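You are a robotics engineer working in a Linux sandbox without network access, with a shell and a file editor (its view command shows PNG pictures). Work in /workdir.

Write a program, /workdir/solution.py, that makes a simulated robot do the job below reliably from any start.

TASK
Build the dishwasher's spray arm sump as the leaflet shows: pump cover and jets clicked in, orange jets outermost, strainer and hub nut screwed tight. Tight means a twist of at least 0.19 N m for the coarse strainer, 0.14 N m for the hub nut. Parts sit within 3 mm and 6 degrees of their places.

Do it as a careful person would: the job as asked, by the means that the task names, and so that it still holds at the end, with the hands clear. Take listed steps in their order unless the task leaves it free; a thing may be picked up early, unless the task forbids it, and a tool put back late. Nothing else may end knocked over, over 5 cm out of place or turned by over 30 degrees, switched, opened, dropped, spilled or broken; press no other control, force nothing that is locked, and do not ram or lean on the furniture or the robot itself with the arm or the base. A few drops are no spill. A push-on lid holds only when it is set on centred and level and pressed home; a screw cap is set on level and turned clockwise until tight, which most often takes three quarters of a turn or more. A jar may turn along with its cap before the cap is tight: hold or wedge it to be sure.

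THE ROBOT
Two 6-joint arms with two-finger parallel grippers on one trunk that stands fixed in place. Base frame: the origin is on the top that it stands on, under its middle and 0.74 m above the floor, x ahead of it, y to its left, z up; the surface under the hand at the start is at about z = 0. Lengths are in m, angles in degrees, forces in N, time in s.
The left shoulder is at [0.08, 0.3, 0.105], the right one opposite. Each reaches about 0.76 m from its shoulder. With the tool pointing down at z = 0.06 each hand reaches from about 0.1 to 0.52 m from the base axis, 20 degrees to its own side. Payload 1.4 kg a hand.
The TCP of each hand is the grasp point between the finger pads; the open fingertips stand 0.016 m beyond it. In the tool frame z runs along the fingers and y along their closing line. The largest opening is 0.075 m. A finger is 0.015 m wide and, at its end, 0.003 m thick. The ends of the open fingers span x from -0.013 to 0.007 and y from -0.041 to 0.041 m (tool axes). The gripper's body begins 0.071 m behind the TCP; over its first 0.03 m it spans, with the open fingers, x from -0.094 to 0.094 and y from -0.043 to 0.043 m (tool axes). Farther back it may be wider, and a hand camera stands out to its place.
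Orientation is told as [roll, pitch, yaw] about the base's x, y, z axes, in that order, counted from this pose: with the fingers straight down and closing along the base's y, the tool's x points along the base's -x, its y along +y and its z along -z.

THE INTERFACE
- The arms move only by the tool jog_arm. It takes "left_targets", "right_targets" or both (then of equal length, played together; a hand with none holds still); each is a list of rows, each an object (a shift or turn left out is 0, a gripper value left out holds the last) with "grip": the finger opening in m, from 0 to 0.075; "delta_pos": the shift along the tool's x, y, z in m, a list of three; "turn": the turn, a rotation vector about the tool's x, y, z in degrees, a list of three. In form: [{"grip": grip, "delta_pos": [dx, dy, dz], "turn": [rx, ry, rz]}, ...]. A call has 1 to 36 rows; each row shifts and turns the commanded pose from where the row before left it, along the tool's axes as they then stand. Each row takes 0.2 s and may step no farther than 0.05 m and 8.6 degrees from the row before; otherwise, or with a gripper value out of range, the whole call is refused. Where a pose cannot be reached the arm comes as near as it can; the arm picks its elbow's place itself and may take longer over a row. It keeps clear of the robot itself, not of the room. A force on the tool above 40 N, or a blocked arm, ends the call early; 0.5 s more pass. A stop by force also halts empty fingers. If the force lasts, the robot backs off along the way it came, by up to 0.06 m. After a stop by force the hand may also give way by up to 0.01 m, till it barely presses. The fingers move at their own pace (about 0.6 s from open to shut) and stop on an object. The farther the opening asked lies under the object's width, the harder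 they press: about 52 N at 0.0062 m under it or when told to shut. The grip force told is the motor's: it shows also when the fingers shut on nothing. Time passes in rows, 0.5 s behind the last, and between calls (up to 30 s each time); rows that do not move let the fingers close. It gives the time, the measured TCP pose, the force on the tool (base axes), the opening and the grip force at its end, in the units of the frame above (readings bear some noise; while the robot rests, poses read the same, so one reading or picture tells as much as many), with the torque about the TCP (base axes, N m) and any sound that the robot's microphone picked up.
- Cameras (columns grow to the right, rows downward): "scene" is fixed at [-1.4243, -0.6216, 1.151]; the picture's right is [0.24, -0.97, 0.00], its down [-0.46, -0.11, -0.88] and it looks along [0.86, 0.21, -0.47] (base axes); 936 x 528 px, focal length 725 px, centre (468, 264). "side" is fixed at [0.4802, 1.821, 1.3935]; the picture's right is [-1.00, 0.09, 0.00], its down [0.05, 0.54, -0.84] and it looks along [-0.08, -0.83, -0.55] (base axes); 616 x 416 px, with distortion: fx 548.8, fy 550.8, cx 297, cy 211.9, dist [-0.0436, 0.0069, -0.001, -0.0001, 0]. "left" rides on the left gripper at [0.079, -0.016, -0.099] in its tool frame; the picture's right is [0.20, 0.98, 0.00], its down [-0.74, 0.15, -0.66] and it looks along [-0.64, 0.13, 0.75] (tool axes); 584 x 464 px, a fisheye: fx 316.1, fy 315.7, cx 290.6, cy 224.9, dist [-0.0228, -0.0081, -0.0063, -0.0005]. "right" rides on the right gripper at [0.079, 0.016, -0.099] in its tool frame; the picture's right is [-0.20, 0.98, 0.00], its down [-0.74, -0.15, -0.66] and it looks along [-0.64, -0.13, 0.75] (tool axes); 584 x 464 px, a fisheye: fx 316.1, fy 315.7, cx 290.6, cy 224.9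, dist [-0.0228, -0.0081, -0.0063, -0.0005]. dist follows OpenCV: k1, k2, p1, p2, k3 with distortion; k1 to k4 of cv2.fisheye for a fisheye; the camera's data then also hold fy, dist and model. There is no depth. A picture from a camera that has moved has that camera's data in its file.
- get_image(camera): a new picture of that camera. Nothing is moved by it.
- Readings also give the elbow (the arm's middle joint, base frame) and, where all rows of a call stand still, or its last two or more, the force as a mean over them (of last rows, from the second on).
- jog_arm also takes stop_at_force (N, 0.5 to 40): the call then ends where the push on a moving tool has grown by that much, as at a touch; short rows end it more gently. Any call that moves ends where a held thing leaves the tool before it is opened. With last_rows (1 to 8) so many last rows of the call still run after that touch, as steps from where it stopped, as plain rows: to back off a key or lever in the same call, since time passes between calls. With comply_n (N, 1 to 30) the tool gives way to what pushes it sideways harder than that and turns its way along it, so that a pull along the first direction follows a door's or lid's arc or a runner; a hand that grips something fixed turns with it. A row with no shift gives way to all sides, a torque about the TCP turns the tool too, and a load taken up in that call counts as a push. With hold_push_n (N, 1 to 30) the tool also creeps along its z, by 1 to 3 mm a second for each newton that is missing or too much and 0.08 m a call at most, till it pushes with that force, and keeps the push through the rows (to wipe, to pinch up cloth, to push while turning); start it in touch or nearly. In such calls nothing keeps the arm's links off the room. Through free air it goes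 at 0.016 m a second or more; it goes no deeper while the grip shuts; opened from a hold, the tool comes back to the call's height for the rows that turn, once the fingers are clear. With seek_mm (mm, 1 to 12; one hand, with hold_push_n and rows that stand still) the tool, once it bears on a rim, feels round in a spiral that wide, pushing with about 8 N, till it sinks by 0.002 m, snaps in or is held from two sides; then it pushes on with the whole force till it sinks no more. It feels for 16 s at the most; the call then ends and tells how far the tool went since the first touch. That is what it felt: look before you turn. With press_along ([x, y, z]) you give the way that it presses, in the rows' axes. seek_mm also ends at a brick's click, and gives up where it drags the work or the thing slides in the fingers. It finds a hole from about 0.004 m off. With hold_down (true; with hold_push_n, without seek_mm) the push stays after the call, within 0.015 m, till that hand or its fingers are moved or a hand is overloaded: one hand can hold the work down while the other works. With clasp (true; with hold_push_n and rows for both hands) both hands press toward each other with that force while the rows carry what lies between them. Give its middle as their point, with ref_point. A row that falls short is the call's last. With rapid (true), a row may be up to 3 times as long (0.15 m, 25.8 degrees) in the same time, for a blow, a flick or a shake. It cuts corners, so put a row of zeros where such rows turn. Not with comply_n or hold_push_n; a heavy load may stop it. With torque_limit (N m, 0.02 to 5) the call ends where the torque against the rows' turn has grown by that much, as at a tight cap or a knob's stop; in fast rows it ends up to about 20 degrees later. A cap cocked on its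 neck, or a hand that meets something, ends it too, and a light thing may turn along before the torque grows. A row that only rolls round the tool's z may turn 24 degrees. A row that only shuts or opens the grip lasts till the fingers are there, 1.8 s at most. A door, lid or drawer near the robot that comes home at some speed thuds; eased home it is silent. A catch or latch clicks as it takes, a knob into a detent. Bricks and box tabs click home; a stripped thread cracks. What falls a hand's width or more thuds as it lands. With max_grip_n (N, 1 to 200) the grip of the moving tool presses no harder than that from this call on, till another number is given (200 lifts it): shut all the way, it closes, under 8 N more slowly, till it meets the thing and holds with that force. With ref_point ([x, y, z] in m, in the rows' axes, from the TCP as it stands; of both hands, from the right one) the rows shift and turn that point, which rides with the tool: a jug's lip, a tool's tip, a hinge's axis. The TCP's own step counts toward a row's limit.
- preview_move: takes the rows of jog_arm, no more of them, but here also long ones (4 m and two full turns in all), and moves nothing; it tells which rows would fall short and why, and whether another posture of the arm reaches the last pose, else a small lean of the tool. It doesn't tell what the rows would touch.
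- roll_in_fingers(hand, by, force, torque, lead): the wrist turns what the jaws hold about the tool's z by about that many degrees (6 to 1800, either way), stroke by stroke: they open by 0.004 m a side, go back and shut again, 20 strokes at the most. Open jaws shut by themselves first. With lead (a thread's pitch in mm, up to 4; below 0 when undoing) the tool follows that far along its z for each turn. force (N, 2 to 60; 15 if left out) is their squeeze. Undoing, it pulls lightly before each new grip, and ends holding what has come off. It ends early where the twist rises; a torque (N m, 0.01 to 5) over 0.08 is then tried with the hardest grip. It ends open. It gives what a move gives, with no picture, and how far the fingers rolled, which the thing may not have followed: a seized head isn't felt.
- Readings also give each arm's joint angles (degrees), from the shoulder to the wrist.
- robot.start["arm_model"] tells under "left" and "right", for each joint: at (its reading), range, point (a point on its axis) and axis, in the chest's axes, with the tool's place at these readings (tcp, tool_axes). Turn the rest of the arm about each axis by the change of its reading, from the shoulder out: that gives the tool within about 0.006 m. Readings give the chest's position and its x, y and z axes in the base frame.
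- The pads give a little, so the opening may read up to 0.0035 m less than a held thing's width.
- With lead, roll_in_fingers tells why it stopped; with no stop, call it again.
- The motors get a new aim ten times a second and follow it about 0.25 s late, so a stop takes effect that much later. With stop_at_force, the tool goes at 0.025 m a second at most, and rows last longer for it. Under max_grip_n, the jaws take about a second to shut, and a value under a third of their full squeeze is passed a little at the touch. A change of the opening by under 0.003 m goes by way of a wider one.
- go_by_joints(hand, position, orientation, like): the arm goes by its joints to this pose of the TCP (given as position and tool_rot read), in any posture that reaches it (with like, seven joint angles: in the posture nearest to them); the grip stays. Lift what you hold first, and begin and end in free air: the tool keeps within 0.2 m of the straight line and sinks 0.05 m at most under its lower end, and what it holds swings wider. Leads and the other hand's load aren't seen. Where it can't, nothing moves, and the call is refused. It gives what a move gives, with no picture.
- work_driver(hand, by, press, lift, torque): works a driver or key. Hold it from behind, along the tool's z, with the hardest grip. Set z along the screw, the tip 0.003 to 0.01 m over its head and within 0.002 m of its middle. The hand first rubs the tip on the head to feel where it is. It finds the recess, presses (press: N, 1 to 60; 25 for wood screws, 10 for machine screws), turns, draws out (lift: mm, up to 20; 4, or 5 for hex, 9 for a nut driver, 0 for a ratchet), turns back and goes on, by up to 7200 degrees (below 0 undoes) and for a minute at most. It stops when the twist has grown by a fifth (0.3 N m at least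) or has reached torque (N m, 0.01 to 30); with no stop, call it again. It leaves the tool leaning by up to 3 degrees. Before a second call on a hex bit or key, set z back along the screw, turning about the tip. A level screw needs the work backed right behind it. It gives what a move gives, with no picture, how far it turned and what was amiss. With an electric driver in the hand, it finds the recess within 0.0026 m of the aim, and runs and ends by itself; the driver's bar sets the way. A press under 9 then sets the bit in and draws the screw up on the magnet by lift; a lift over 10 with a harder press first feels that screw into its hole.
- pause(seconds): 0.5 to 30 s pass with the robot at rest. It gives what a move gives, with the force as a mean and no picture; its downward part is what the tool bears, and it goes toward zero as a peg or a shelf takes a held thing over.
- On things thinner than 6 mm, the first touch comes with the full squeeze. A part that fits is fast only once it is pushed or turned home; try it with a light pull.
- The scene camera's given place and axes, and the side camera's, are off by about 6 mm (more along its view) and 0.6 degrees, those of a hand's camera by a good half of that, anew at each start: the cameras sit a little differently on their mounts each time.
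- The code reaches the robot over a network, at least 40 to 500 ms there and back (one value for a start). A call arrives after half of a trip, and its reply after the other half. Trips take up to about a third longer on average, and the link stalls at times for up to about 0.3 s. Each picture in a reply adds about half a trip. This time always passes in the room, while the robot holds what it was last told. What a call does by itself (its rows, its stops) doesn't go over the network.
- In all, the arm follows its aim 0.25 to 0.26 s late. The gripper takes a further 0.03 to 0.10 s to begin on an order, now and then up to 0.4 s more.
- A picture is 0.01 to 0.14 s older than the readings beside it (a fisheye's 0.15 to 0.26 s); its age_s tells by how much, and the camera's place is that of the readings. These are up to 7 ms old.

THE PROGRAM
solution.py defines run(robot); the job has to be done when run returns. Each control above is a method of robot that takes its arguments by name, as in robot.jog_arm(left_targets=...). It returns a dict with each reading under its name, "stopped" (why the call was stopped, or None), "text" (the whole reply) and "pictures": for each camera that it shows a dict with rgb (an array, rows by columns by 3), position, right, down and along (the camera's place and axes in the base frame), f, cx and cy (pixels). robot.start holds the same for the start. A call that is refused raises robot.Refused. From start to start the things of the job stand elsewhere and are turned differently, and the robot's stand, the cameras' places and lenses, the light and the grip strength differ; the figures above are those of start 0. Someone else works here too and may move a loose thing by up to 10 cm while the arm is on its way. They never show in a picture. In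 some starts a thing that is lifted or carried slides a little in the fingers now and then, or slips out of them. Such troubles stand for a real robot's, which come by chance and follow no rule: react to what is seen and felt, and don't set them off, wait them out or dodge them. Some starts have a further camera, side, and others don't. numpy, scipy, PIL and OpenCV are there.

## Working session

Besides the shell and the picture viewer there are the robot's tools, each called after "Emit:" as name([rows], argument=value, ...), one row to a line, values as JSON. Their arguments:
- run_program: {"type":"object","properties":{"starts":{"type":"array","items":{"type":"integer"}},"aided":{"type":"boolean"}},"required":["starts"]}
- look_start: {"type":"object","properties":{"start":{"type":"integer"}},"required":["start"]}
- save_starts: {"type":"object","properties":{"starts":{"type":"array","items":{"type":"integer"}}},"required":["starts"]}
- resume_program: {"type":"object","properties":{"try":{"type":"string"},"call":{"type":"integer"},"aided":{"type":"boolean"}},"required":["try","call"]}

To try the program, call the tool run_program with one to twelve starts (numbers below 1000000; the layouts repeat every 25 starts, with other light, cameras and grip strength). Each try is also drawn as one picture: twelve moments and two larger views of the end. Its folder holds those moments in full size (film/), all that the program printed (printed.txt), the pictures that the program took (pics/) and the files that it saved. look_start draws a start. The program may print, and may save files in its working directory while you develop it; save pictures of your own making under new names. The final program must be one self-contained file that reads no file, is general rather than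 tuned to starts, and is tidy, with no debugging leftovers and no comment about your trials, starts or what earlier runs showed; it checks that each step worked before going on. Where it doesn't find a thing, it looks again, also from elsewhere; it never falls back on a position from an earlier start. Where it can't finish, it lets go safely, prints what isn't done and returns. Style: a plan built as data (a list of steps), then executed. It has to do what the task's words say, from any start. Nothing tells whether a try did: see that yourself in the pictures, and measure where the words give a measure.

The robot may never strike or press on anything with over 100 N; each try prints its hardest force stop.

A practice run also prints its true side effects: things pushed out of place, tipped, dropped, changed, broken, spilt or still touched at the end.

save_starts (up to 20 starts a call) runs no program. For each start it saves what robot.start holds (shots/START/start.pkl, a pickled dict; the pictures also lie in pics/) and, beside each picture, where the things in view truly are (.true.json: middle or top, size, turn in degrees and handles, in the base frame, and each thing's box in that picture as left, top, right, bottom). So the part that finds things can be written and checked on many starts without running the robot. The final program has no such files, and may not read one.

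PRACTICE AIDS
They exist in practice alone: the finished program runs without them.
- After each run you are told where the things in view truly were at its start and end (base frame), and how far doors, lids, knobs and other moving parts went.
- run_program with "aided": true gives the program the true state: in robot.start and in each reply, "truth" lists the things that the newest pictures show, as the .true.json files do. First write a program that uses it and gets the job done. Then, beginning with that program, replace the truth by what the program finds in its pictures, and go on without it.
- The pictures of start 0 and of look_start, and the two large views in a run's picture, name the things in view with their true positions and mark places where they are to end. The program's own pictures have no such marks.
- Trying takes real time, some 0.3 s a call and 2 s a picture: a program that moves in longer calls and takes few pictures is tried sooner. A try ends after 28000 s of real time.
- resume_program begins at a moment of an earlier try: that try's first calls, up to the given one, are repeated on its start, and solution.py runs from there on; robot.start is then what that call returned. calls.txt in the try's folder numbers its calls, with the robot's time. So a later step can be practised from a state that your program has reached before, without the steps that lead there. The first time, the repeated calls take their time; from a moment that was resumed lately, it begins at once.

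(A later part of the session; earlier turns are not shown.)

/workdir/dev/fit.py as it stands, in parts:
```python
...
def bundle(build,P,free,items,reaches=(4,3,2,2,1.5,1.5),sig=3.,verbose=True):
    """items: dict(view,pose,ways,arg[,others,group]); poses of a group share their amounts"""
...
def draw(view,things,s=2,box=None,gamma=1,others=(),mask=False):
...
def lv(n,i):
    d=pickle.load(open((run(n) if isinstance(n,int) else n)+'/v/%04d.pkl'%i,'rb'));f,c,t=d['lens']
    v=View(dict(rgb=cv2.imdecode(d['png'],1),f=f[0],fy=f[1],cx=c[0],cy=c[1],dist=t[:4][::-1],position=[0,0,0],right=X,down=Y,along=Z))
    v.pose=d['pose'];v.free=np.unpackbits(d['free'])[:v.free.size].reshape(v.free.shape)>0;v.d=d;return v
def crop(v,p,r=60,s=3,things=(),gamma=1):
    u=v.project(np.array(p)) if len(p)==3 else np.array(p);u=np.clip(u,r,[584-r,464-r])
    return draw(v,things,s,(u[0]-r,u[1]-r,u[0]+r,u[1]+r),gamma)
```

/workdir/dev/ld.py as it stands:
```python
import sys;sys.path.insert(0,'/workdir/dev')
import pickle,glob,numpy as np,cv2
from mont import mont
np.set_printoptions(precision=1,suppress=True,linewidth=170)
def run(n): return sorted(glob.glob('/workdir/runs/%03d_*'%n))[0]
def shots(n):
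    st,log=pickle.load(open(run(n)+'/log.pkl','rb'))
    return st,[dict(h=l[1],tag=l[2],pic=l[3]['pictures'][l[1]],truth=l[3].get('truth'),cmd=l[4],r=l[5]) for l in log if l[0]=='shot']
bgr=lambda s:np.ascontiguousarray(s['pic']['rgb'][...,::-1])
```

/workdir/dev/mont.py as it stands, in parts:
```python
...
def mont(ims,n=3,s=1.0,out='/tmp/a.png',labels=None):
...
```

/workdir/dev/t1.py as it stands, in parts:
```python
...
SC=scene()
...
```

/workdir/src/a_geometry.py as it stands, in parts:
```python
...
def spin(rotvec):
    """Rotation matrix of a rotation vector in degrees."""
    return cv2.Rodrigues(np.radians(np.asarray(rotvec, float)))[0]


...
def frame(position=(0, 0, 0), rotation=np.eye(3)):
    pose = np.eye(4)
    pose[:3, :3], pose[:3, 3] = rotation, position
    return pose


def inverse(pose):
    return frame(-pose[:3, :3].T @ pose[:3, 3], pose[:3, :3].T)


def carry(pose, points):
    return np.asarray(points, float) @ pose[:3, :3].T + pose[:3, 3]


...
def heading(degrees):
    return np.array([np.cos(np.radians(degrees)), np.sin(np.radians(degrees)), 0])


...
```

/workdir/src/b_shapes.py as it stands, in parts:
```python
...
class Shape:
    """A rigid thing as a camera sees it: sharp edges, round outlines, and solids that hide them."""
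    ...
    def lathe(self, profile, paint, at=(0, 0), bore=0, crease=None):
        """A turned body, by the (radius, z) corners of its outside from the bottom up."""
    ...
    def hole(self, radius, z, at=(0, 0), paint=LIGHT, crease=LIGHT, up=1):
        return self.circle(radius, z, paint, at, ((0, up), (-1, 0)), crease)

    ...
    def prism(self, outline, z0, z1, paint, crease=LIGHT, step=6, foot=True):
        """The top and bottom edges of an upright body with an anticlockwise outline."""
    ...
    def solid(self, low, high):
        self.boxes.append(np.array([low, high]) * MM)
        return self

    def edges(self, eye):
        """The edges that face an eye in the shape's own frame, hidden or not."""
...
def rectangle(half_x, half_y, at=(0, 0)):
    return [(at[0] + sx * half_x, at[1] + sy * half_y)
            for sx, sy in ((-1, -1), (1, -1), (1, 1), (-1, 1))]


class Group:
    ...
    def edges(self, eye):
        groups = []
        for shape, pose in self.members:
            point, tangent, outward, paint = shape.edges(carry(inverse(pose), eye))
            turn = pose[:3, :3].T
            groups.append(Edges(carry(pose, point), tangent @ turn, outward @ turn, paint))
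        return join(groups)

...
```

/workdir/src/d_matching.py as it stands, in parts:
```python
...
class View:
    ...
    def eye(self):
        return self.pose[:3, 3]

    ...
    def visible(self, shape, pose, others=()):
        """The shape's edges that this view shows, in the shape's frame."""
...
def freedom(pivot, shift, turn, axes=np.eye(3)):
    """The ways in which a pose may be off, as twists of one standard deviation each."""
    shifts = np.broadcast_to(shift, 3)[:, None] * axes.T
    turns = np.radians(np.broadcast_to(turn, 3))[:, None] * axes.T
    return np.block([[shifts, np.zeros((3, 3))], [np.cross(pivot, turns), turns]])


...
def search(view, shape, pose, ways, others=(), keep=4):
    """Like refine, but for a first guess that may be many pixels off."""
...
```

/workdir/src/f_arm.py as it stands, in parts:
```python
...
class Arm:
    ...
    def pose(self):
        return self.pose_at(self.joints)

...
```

View /tmp/a.png

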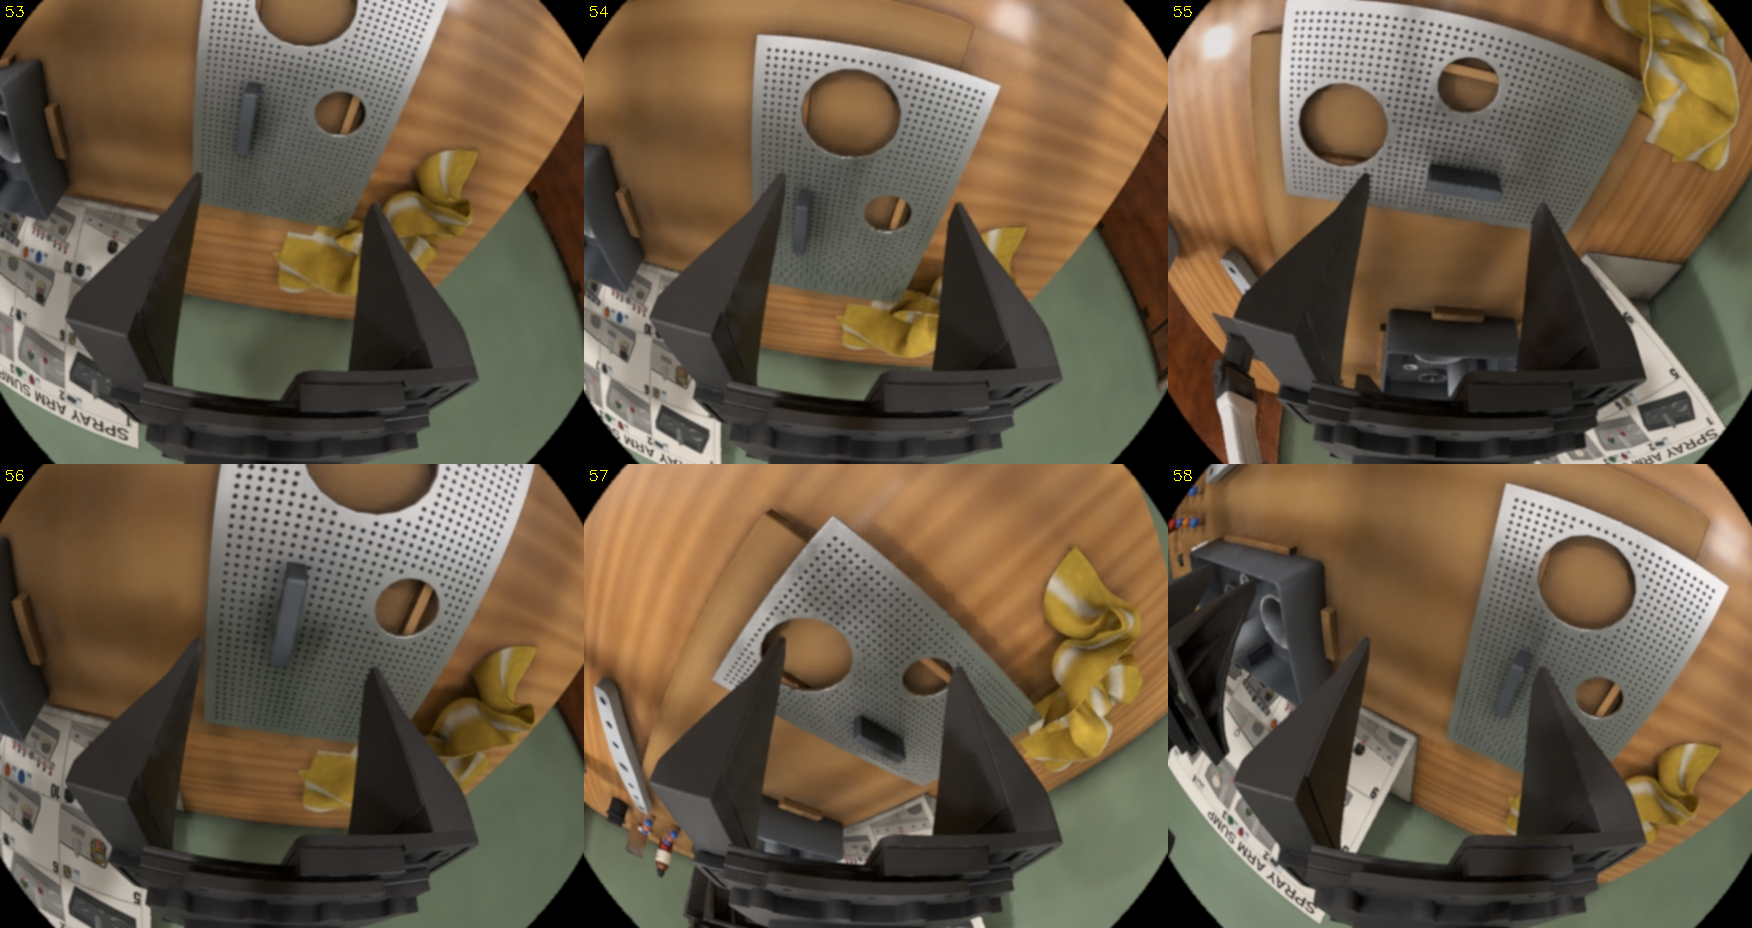

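```bash
cd /workdir/dev; cat > scr1.py <<'E'
from fit import *
S=pickle.load(open('/tmp/loc5.pkl','rb'))
P=dict(hx=119,hy=74,bx=-74.3,by=-9.7,br=30,sx=0,sy=32.4,sr=18,x0=-5,x1=40,y0=-39,y1=-31,h=23)
def build(P,_):
    g=type('g',(),P);s=Shape()
    s.prism(rectangle(g.hx,g.hy),-2,0,GREY,None,6,False)
    s.hole(g.br,0,(g.bx,g.by),GREY,GREY).hole(g.sr,0,(g.sx,g.sy),GREY,GREY)
    s.prism([(g.x0,g.y0),(g.x1,g.y0),(g.x1,g.y1),(g.x0,g.y1)],0,g.h,DARK,LIGHT,3,False)
    s.solid((g.x0,g.y0,0),(g.x1,g.y1,g.h))
    return s
T=frame((.373,.195,.029));items=[]
for i in range(53,59):
    v=S[i]['view'];v.pose=S[i]['raw'];w=freedom(v.eye,.007,2.5);m=search(v,build(P,0),T,w);print(m.support)
    items.append(dict(view=v,pose=m.pose,ways=w*2))
P=bundle(build,P,[k for k in P if k!='hx'],items,(8,6,5,4,3,2,2,1.5,1.5))
for it in items: print((inverse(it['now']@inverse(T))@it['view'].pose-it['view'].pose)[:3,3]*1000)
mont([draw(it['view'],[(build(P,0),it['now'])],1.3,(100,0,500,330)) for it in items],3)
E
./py scr1.py
```

```text
0.7200544533412901
0.7071475917760311
0.7624576299556346
0.6526855829041013
0.6958135203306377
0.7354236013343434
hy=73.81(0.21) bx=-73.57(0.29) by=-10.22(0.17) br=30.40(0.09) sx=-0.12(0.29) sy=31.38(0.15) sr=17.87(0.08) x0=-5.00(0.77) x1=41.23(0.82) y0=-38.76(0.32) y1=-34.88(0.33) h=22.24(0.42)
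support [0.86, 0.82, 0.87, 0.83, 0.82, 0.88]
[-5.5 -3.3 -2.7]
[-5.5 -3.2 -3.2]
[-9.1 -1.8 -1.8]
[-7.2 -1.2 -3.1]
[-8.6 -4.8 -2.9]
[-7.3 -2.1 -2.8]
```

View /tmp/a.png

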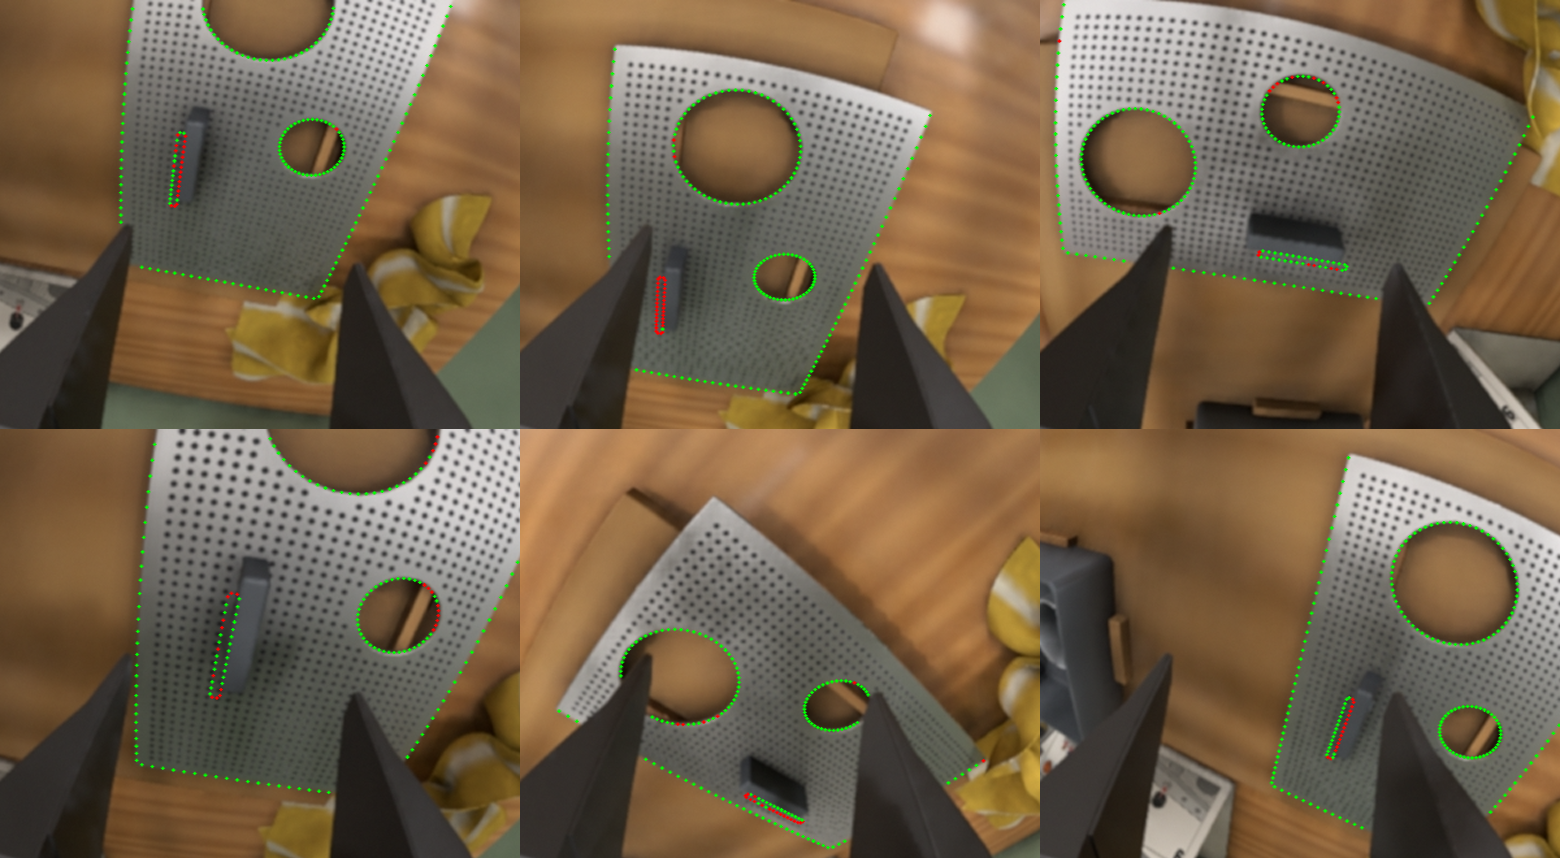

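```bash
cd /workdir/dev; sed -i 's/x0=-5,x1=40,y0=-39,y1=-31,h=23/x0=-9,x1=31,y0=-34,y1=-26,h=22/; s/0,g.h,DARK,LIGHT,3,False/0,g.h,DARK,LIGHT,3,True/' scr1.py; ./py scr1.py; cp /tmp/a.png /tmp/b.png
cat > /tmp/s2.py <<'E'
from fit import *
import json
S=pickle.load(open('/tmp/loc5.pkl','rb'))
for s in (9,1):
    T={}
    for f in glob.glob(f'/workdir/shots/{s}/pics/*.true.json'):
        d=json.load(open(f))
        for t in (d if isinstance(d,list) else d['things']): T[t['name']]=t
    for k,t in T.items():
        if 'jet' not in k: print(s,{a:b for a,b in t.items() if a!='box'})
mont([S[i]['view'].rgb[...,::-1] for i in (0,1,2,50,51,52)],3,1,labels=(0,1,2,50,51,52))
E
./py /tmp/s2.py
```

```text
0.700257484227899
0.7184929488590578
0.7891850186282796
0.601575336056267
0.7908831719153369
0.682220953144137
hy=73.92(0.20) bx=-73.54(0.29) by=-10.26(0.16) br=30.44(0.09) sx=-0.08(0.29) sy=31.43(0.15) sr=17.95(0.08) x0=-11.25(0.38) x1=31.00(3.00) y0=-35.57(0.29) y1=-27.06(0.23) h=21.07(0.28)
support [0.82, 0.83, 0.89, 0.78, 0.88, 0.82]
[-5.3 -3.8 -2.3]
[-5.4 -3.4 -2.8]
[-8.6 -2.  -1.7]
[-7.2 -2.9 -3.6]
[-8.6 -4.3 -3.6]
[-7.1 -1.6 -2.3]
9 {'name': 'pump impeller', 'centre': [0.491, -0.427, 0.03], 'size': [0.035, 0.035, 0.024], 'yaw': 7.0, 'tilt': 0, 'foot_top_z': [0.018, 0.042]}
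9 {'name': 'check valve', 'centre': [0.323, -0.5, 0.035], 'size': [0.02, 0.02, 0.029], 'yaw': -90.0, 'tilt': 0, 'foot_top_z': [0.02, 0.049]}
9 {'name': 'steel screen', 'centre': [0.373, 0.195, 0.039], 'size': [0.238, 0.148, 0.025], 'yaw': 0.0, 'tilt': 0, 'foot_top_z': [0.027, 0.052]}
9 {'name': 'fine filter', 'centre': [0.481, -0.36, 0.049], 'size': [0.056, 0.056, 0.062], 'yaw': -90.0, 'tilt': 0, 'foot_top_z': [0.018, 0.08]}
9 {'name': 'thrust washer', 'centre': [0.263, -0.498, 0.028], 'size': [0.032, 0.032, 0.004], 'yaw': -90.0, 'tilt': 0, 'foot_top_z': [0.026, 0.03]}
9 {'name': 'new spray arm', 'centre': [0.198, -0.142, 0.021], 'size': [0.3, 0.044, 0.016], 'yaw': 109.0, 'tilt': 12, 'foot_top_z': [-0.002, 0.044]}
9 {'name': 'pump cover', 'centre': [0.391, -0.345, 0.032], 'size': [0.055, 0.055, 0.028], 'yaw': -90.0, 'tilt': 0, 'foot_top_z': [0.018, 0.046]}
9 {'name': 'coarse strainer', 'centre': [0.187, -0.449, 0.031], 'size': [0.056, 0.056, 0.061], 'yaw': 31.0, 'tilt': 0, 'foot_top_z': [0.0, 0.061]}
9 {'name': 'hub nut', 'centre': [0.425, -0.548, 0.011], 'size': [0.032, 0.032, 0.022], 'yaw': -46.0, 'tilt': 0, 'foot_top_z': [0.0, 0.022]}
9 {'name': 'steel brush cup', 'centre': [0.253, -0.61, 0.043], 'size': [0.055, 0.055, 0.085], 'yaw': 0.0, 'tilt': 0, 'foot_top_z': [0.0, 0.085]}
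1 {'name': 'pump impeller', 'centre': [0.432, -0.427, 0.03], 'size': [0.035, 0.035, 0.024], 'yaw': 22.0, 'tilt': 0, 'foot_top_z': [0.018, 0.042]}
1 {'name': 'check valve', 'centre': [0.323, -0.5, 0.035], 'size': [0.02, 0.02, 0.029], 'yaw': -90.0, 'tilt': 0, 'foot_top_z': [0.02, 0.049]}
1 {'name': 'steel screen', 'centre': [0.373, 0.195, 0.039], 'size': [0.238, 0.148, 0.025], 'yaw': 0.0, 'tilt': 0, 'foot_top_z': [0.027, 0.052]}
1 {'name': 'fine filter', 'centre': [0.481, -0.36, 0.049], 'size': [0.056, 0.056, 0.062], 'yaw': -90.0, 'tilt': 0, 'foot_top_z': [0.018, 0.08]}
1 {'name': 'thrust washer', 'centre': [0.263, -0.498, 0.028], 'size': [0.032, 0.032, 0.004], 'yaw': -90.0, 'tilt': 0, 'foot_top_z': [0.026, 0.03]}
1 {'name': 'new spray arm', 'centre': [0.273, -0.17, 0.026], 'size': [0.3, 0.044, 0.016], 'yaw': -90.0, 'tilt': 0, 'foot_top_z': [0.018, 0.035]}
1 {'name': 'pump cover', 'centre': [0.188, -0.217, 0.014], 'size': [0.055, 0.055, 0.028], 'yaw': 115.0, 'tilt': 0, 'foot_top_z': [0.0, 0.028]}
1 {'name': 'coarse strainer', 'centre': [0.492, -0.608, 0.026], 'size': [0.056, 0.056, 0.061], 'yaw': 156.0, 'tilt': 83, 'foot_top_z': [-0.01, 0.063]}
1 {'name': 'hub nut', 'centre': [0.165, -0.515, 0.011], 'size': [0.032, 0.032, 0.022], 'yaw': 80.0, 'tilt': 180, 'foot_top_z': [0.0, 0.022]}
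1 {'name': 'steel brush cup', 'centre': [0.253, -0.61, 0.043], 'size': [0.055, 0.055, 0.085], 'yaw': 0.0, 'tilt': 0, 'foot_top_z': [0.0, 0.085]}
```

View /tmp/a.png

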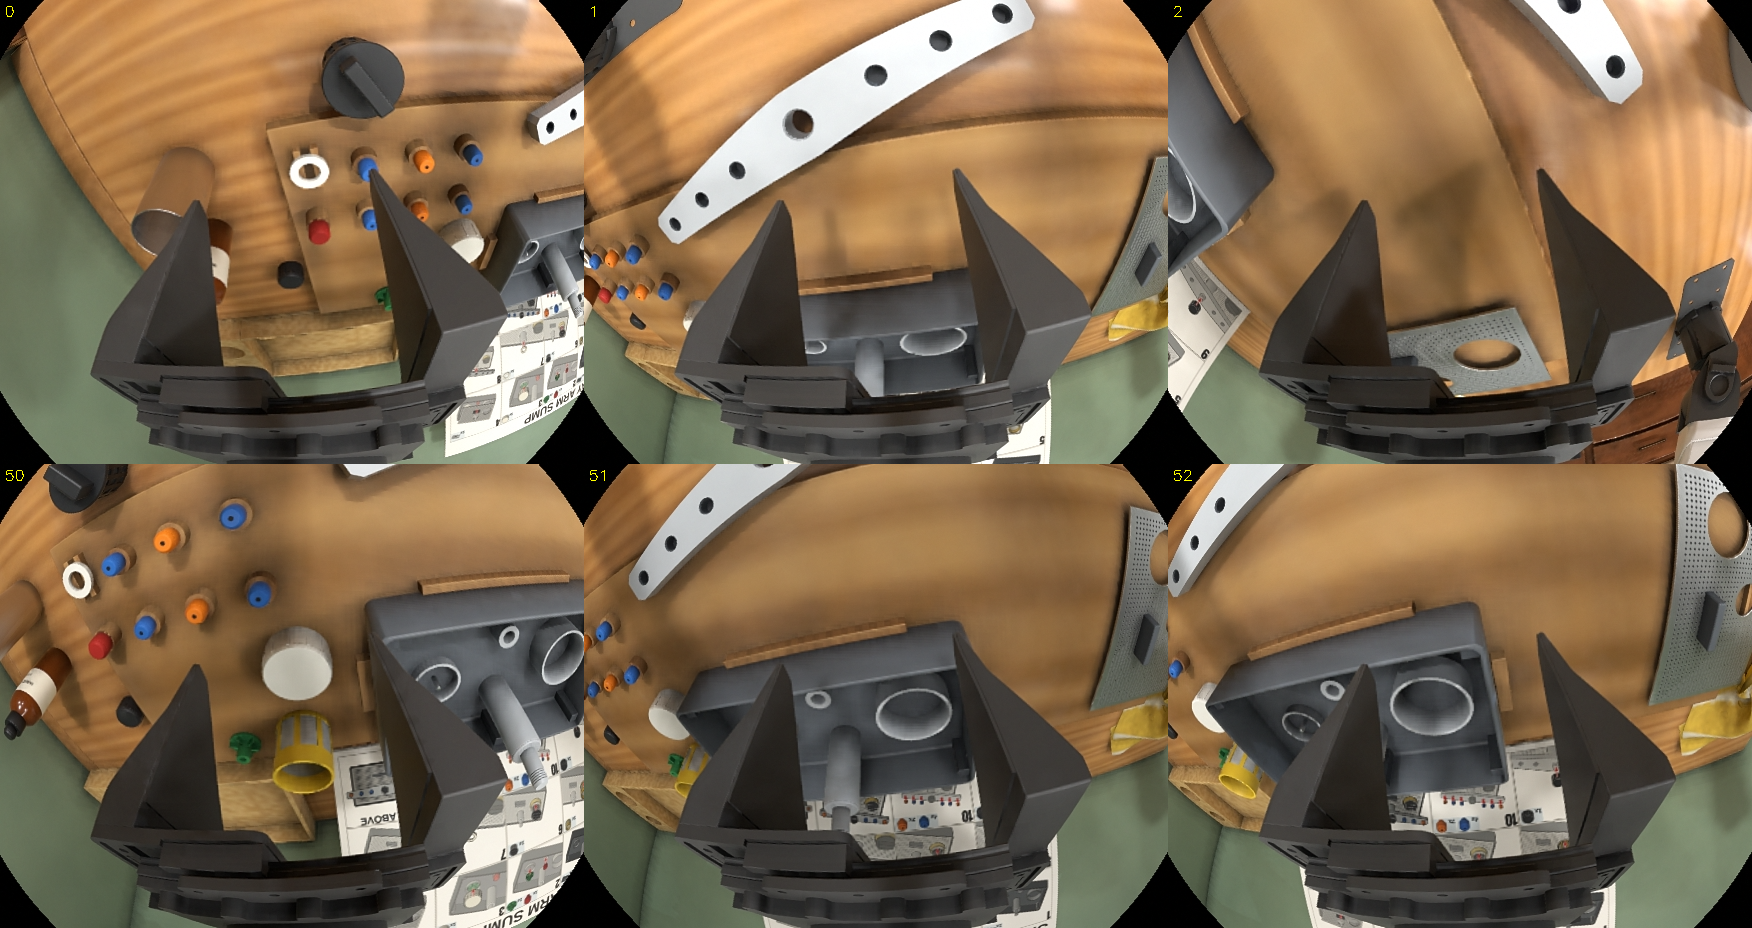

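```bash
cd /workdir/dev; cat > arm1.py <<'E'
from fit import *
S=pickle.load(open('/tmp/loc5.pkl','rb'))
P=dict(L=150,w0=22,w1=14,c=5,c2=5,m=20,h1=53,h2=93,h3=133,hr=5,br=8.5,H=16)
def build(P,_):
    g=type('g',(),P);s=Shape()
    q=[(g.L,g.w1-g.c2),(g.L-g.c,g.w1),(g.m,g.w0)]
    half=q+[(-x,y) for x,y in q[::-1]]
    s.prism(half+[(-x,-y) for x,y in half],0,g.H,WHITE,LIGHT,4)
    s.hole(g.br,g.H,paint=LIGHT)
    for x in(g.h1,g.h2,g.h3):
        for k in(-1,1): s.hole(g.hr,g.H,(k*x,0))
    return s
items=[]
T=frame((.198,-.142,.021),spin(Z*109)@spin(Y*-0))
for i in (1,2,51,52):
    v=S[i]['view'];best=None
    for ax in range(0,360,45):
        T=frame((.198,-.142,.021),spin(heading(ax)*12)@spin(Z*109))@frame((0,0,-.008))
        m=search(v,build(P,0),T,freedom(T[:3,3],.002,2),keep=2)
        if best is None or m.count>best.count: best=m
    if i==1: T1=best.pose
    print(best.support,best.pose[:3,3]*1000,best.pose[:3,2]*57)
    items.append(dict(view=v,pose=T1,ways=freedom(T[:3,3],.003,2)))
ds=sorted(glob.glob(run(7)+'/v/*.pkl'))
T=frame((.273,-.17,.018),spin(Z*90))
for d in ds:
    v=lv(7,int(d[-8:-4]));e=v.visible(build(P,0),T)
    if len(e.point)>200:
        m=search(v,build(P,0),T,freedom(T[:3,3],.001,.5),keep=1);print(d[-8:],len(e.point),m.support,m.pose[:3,3]*1000)
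        items.append(dict(view=v,pose=m.pose,ways=freedom(T[:3,3],.001,.3)))
for k in range(2): P=bundle(build,P,[k for k in P if k not in('L',)],items,(6,5,4,3,2,2,1.5,1.5))
mont([draw(it['view'],[(build(P,0),it['now'])],1.3,(0,0,584,330)) for it in items[:1]+items[4:9]],2)
E
./py arm1.py
```

```text
0.7234779556979484 [ 199.4 -141.5    9.9] [-4.   4.2 56.7]
0.8181391958447135 [ 199.2 -141.3   12.8] [-11.6  -0.4  55.8]
0.8125447109756859 [ 198.  -141.     9.7] [-11.1   2.2  55.9]
0.8733175216606017 [ 198.3 -141.7   12.7] [-11.1   0.1  55.9]
0024.pkl 263 0.7431875611170634 [ 272.6 -170.    16.9]
0026.pkl 251 0.7051681787981868 [ 272.4 -170.2   16.8]
0028.pkl 255 0.688335057373148 [ 272.4 -170.1   17. ]
0032.pkl 252 0.6860766741105743 [ 272.3 -170.1   17. ]
0040.pkl 253 0.6850756128131282 [ 272.3 -170.    17. ]
0053.pkl 251 0.6735680763348932 [ 272.2 -170.    17.2]
0057.pkl 252 0.6693502356816172 [ 272.2 -170.1   17.2]
0059.pkl 255 0.686342812548955 [ 272.2 -170.1   17.1]
0062.pkl 250 0.7156786268608379 [ 272.4 -170.1   17. ]
0131.pkl 318 0.8691523385036616 [ 273.8 -169.9   16.4]
0151.pkl 261 0.8221984664161042 [ 273.4 -169.9   17.2]
0155.pkl 257 0.7089569256210234 [ 272.7 -169.6   16.7]
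0157.pkl 229 0.7119813106131134 [ 272.9 -169.2   17. ]
0162.pkl 220 0.7171004295411487 [ 272.8 -169.2   17.2]
0167.pkl 223 0.7199088077597264 [ 272.7 -169.2   17.1]
0187.pkl 209 0.8139975756585917 [ 272.8 -169.4   17.1]
0191.pkl 204 0.7203675020597368 [ 272.7 -169.1   17. ]
0193.pkl 223 0.7190009003196858 [ 272.6 -169.4   17.3]
0196.pkl 264 0.7207003858943982 [ 272.6 -170.    16.8]
w0=21.99(0.08) w1=14.37(0.06) c=6.09(0.48) c2=5.06(0.34) m=8.35(1.35) h1=52.08(0.07) h2=92.04(0.11) h3=132.04(0.14) hr=5.37(0.03) br=8.92(0.04) H=16.23(0.19)
support [0.84, 0.63, 0.93, 0.93, 0.82, 0.78, 0.78, 0.77, 0.78, 0.76, 0.76, 0.77, 0.78, 0.96, 0.93, 0.77, 0.77, 0.76, 0.76, 0.85, 0.76, 0.76, 0.77]
w0=22.18(0.09) w1=14.40(0.06) c=6.19(0.48) c2=5.06(0.34) m=4.39(1.61) h1=52.06(0.07) h2=92.04(0.11) h3=132.04(0.14) hr=5.38(0.03) br=8.92(0.04) H=16.24(0.19)
support [0.84, 0.64, 0.93, 0.94, 0.82, 0.78, 0.78, 0.77, 0.78, 0.77, 0.76, 0.78, 0.78, 0.96, 0.93, 0.77, 0.77, 0.76, 0.76, 0.85, 0.76, 0.76, 0.77]
```

View /tmp/a.png

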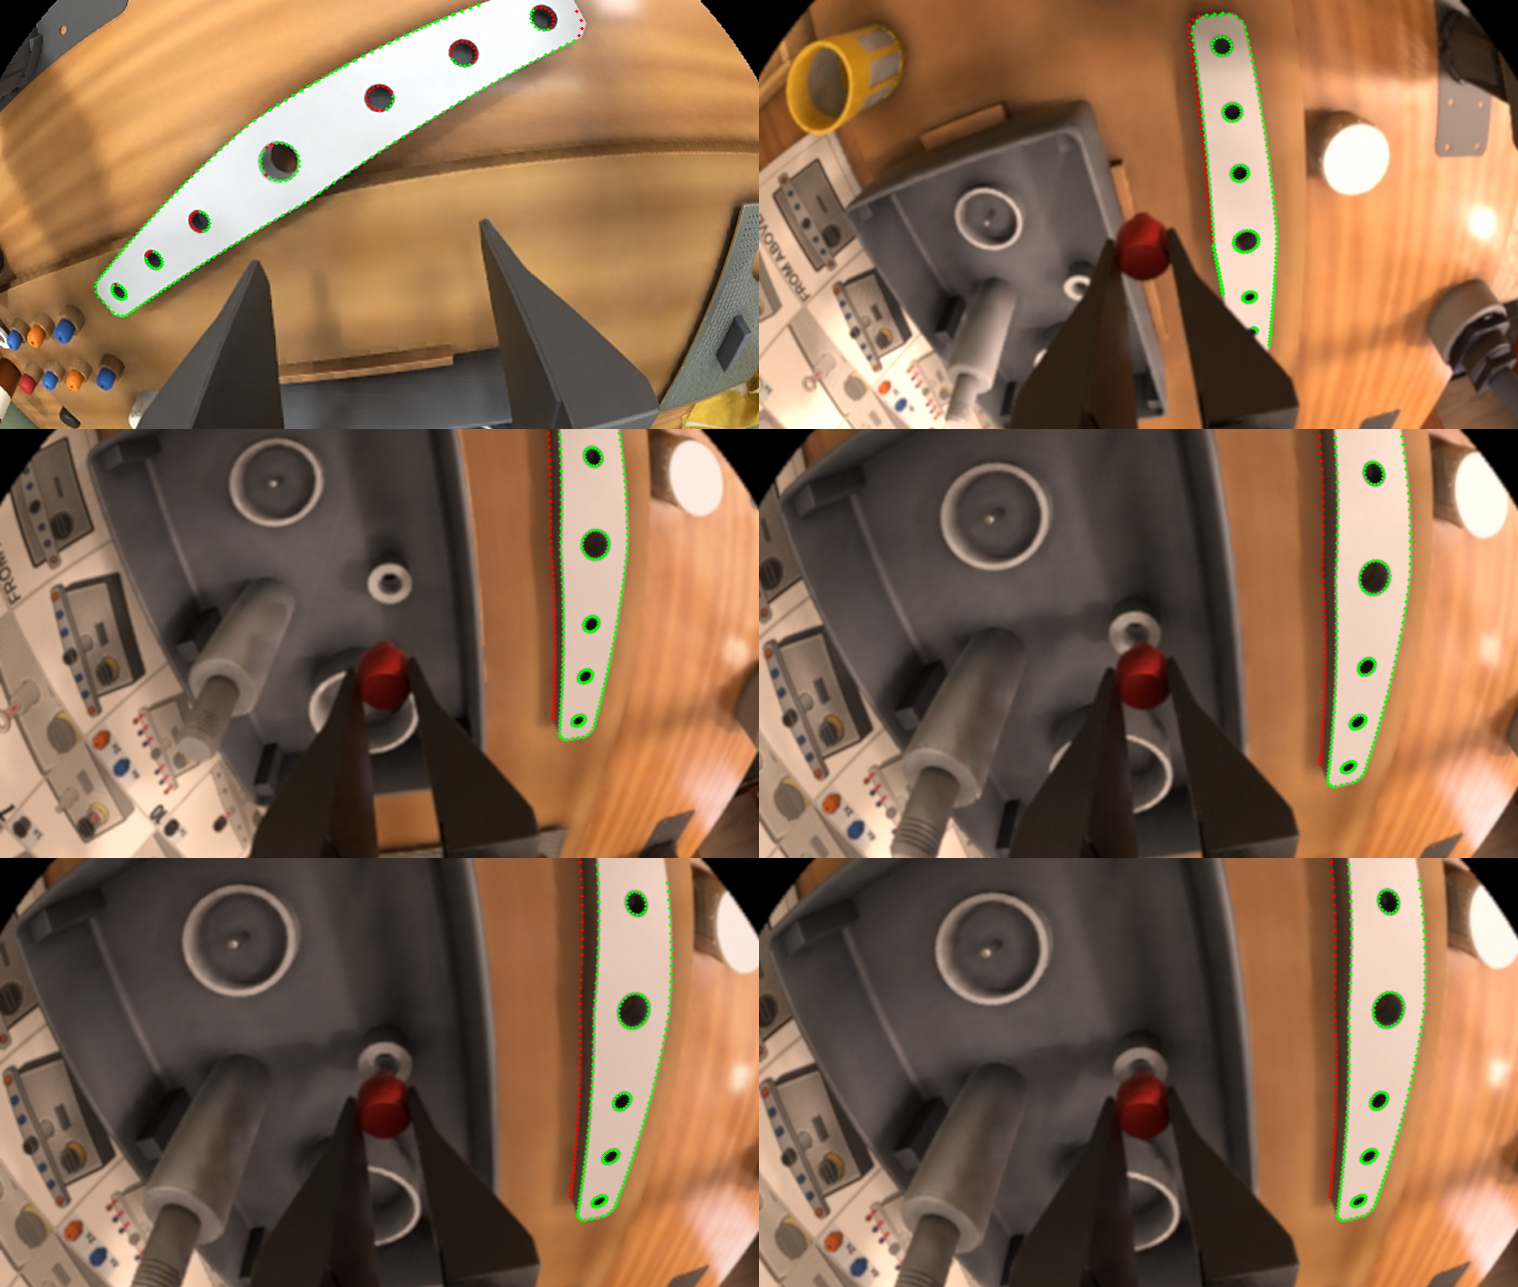

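```bash
cd /workdir/dev; cat > /tmp/s3.py <<'E'
from fit import *
ds=sorted(glob.glob(run(7)+'/v/*.pkl'));ims=[];lab=[]
for d in ds:
    n=int(d[-8:-4]);v=lv(7,n);t=v.d['tag'];print(n,t,end='; ')
    if any(k in t for k in('pre','gripped',' up','h2','down','left')) and not 'left2' in t:
        p=carry(v.d['tool'],Z*.016)
        if 'left' in t: p=np.array([.436,-.228,.04]) if 'valve' not in t else np.array([.391,-.163,.045])
        if 'pre' in t: p=p-Z*.012
        ims.append(crop(v,p,75 if 'cover' in t else 50,2 if 'cover' in t else 3,gamma=.8));lab.append('%d %s'%(n,t))
mont(ims,7,.85,labels=lab)
E
./py /tmp/s3.py
```

```text
3 ; 5 ; 7 valve above; 9 valve near; 11 valve pre; 16 valve at; 18 valve gripped; 20 valve lifted; 22 valve up; 24 valve via; 26 valve over; 28 valve h1; 32 valve h2; 40 valve h2; 53 valve down; 57 valve open; 59 valve left; 62 valve left2; 65 impeller above; 67 impeller near; 73 impeller pre; 76 impeller at; 78 impeller gripped; 80 impeller lifted; 82 impeller up; 84 impeller via; 86 impeller over; 88 impeller h1; 96 impeller h2; 104 impeller h2; 118 impeller down; 122 impeller open; 124 impeller left; 127 impeller left2; 131 cover above; 133 cover near; 137 cover pre; 145 cover at; 147 cover gripped; 149 cover lifted; 151 cover up; 153 cover via; 155 cover over; 157 cover h1; 162 cover h2; 167 cover h2; 187 cover down; 191 cover open; 193 cover left; 196 cover left2; 
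```

View /tmp/a.png

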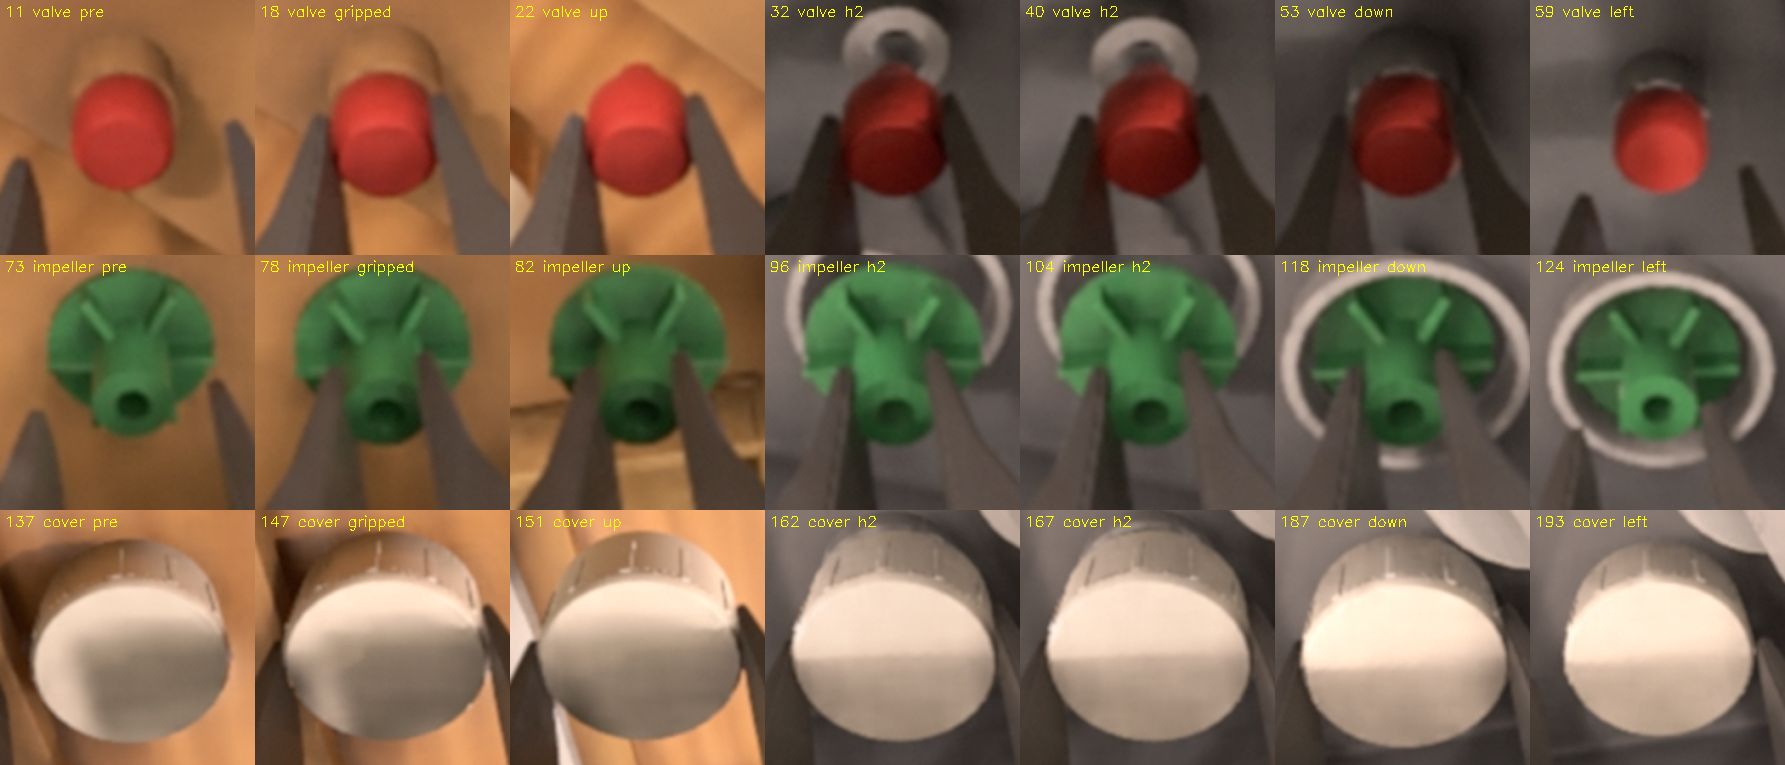

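```bash
cd /workdir/dev; cat > parts1.py <<'E'
from fit import *
from t1 import SC
import sys
S=pickle.load(open('/tmp/loc5.pkl','rb'));V5=[s['view'] for s in S if s['sup']>120]
N7=[int(d[-8:-4]) for d in sorted(glob.glob(run(7)+'/v/*.pkl'))];V7={n:lv(7,n) for n in N7}
def g_(P): return type('g',(),P)
def strainer(P,_):
    g=g_(P);s=Shape().lathe([(g.r0,0),(g.r0,g.z0)],BLACK).lathe([(g.r1,g.z0),(g.r1,g.z1)],BLACK,crease=LIGHT)
    s.prism(rectangle(g.fx,g.fy),g.z1,g.h,BLACK,LIGHT,2,False);s.solid((-g.fx,-g.fy,g.z1),(g.fx,g.fy,g.h));return s
def filt(P,_):
    g=g_(P);s=Shape().lathe([(g.r0,0),(g.r,g.h)],YELLOW,bore=g.b,crease=LIGHT).hole(g.b,g.h,paint=LIGHT);return s
def cover(P,_):
    g=g_(P);return Shape().lathe([(g.r0,0),(g.r,g.h)],WHITE,crease=LIGHT)
def nut(P,_):
    g=g_(P);return Shape().lathe([(g.r,0),(g.r,g.z),(g.r1,g.h)],BLACK,crease=None)
def imp(P,_):
    g=g_(P);return Shape().lathe([(g.r,0),(g.r,g.z)],GREEN).lathe([(g.r1,12),(g.r1,g.h)],GREEN,crease=EITHER).hole(g.b,g.h)
def valve(P,_):
    g=g_(P);return Shape().lathe([(g.r,g.z0),(g.r,g.z1),(g.r1,g.h)],RED)
def washer(P,_):
    g=g_(P);return Shape().lathe([(g.r,0),(g.r,g.h)],WHITE,bore=g.b,crease=LIGHT).hole(g.b,g.h,paint=WHITE)
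F=lambda x,y,z,yaw=0:frame(np.array([x,y,z])*MM,spin(Z*yaw))
A7=list(V7.values());pre=lambda n:[v for k,v in V7.items() if k<n]
J=dict(strainer=(strainer,dict(r0=23,z0=40,r1=28,z1=43,fx=20,fy=5,h=61),[(V5,F(187,-449,0,31))]),
 filt=(filt,dict(r0=28,r=28,b=25,h=62),[(V5,F(481,-360,18)),(A7,F(481,-360,18))]),
 cover=(cover,dict(r0=27.5,r=27.5,h=28),[(V5,F(391,-345,18)),(pre(140),F(188,-217,0))]),
 nut=(nut,dict(r=16,z=19,r1=14,h=22),[(V5,F(425,-548,0))]),
 imp=(imp,dict(r=17.5,z=3,r1=7,h=24,b=3),[(V5,F(491,-427,18)),(pre(77),F(432,-427,18))]),
 valve=(valve,dict(r=10,z0=15,z1=27,r1=8,h=29),[(V5,F(323,-500,20)),(pre(17),F(323,-500,20))]),
 washer=(washer,dict(r=16,b=9,h=4),[(V5,F(263,-498,26)),(A7,F(263,-498,26))]))
ims=[];lab=[]
for name,(b,P,sets) in J.items():
    items=[];sh=b(P,0)
    for k,(Vs,T) in enumerate(sets):
        for v in Vs:
            e=v.visible(sh,T,[(SC,np.eye(4))]);al=len(sh.edges(carry(inverse(T),v.eye)).point)
            d=np.linalg.norm(v.eye-T[:3,3])
            if len(e.point)>.45*al and d<.33: items.append(dict(view=v,pose=T,ways=freedom(T[:3,3],[.0006,.0006,.0003],[.01,.01,1]),others=[(SC,np.eye(4))],d=d))
    print(name,len(items));P=bundle(b,P,list(P),items,(4,3,3,2,2,1.5,1.5))
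    print(' mean off',np.mean([(it['now']-it['pose'])[:3,3] for it in items],0)*1000)
    items.sort(key=lambda it:it['d'])
    for it in [items[0],items[len(items)//4],items[len(items)//2]]:
        r=int(np.clip(316*(.05 if name in('strainer','filt','cover') else .028)/it['d'],20,110));ims.append(cv2.resize(crop(it['view'],it['now'][:3,3]+Z*P['h']/2000,r,130/r*1.0,[(b(P,0),it['now'])]),(260,260)));lab.append(name)
mont(ims,7,1,labels=lab)
E
./py parts1.py
```

```text
strainer 2
r0=22.55(0.19) z0=39.68(0.74) r1=27.72(0.13) z1=43.29(0.47) fx=20.45(0.25) fy=5.66(0.16) h=59.87(0.48)
support [0.67, 0.66]
 mean off [ 0.2 -0.1  0. ]
filt 12
r0=28.04(0.10) r=28.05(0.05) b=24.94(0.05) h=62.25(0.17)
support [0.83, 0.78, 0.79, 0.77, 0.71, 0.81, 0.84, 0.86, 0.85, 0.71, 0.8, 0.54]
 mean off [-0.   0.3  0. ]
cover 16
r0=27.85(0.10) r=26.38(0.05) h=27.56(0.19)
support [0.84, 0.87, 0.87, 0.83, 0.92, 0.88, 0.9, 0.89, 0.74, 0.81, 0.63, 0.69, 0.88, 0.68, 0.5, 0.46]
 mean off [-0. -0.  0.]
nut 1
r=16.12(0.28) z=18.35(1.23) r1=14.15(1.38) h=21.68(1.58)
support [0.93]
 mean off [ 0.1 -0.   0. ]
imp 13
r=17.24(0.09) z=3.11(0.30) r1=7.39(0.06) h=23.97(0.20) b=2.98(0.06)
support [0.81, 0.79, 0.76, 0.76, 0.78, 0.76, 0.76, 0.77, 0.74, 0.7, 0.68, 0.66, 0.64]
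 mean off [0. 0. 0.]
valve 10
r=9.63(0.07) z0=14.17(0.33) z1=26.23(0.41) r1=8.21(0.62) h=28.63(0.80)
support [0.96, 0.94, 0.94, 0.94, 0.96, 0.91, 0.9, 0.9, 0.96, 0.94]
 mean off [-0. -0. -0.]
washer 14
r=16.15(0.04) b=8.94(0.05) h=3.52(0.18)
support [0.79, 0.85, 0.84, 0.84, 0.86, 0.87, 0.84, 0.93, 0.85, 0.81, 0.78, 0.78, 0.82, 0.92]
 mean off [ 0.  -0.2  0. ]
```

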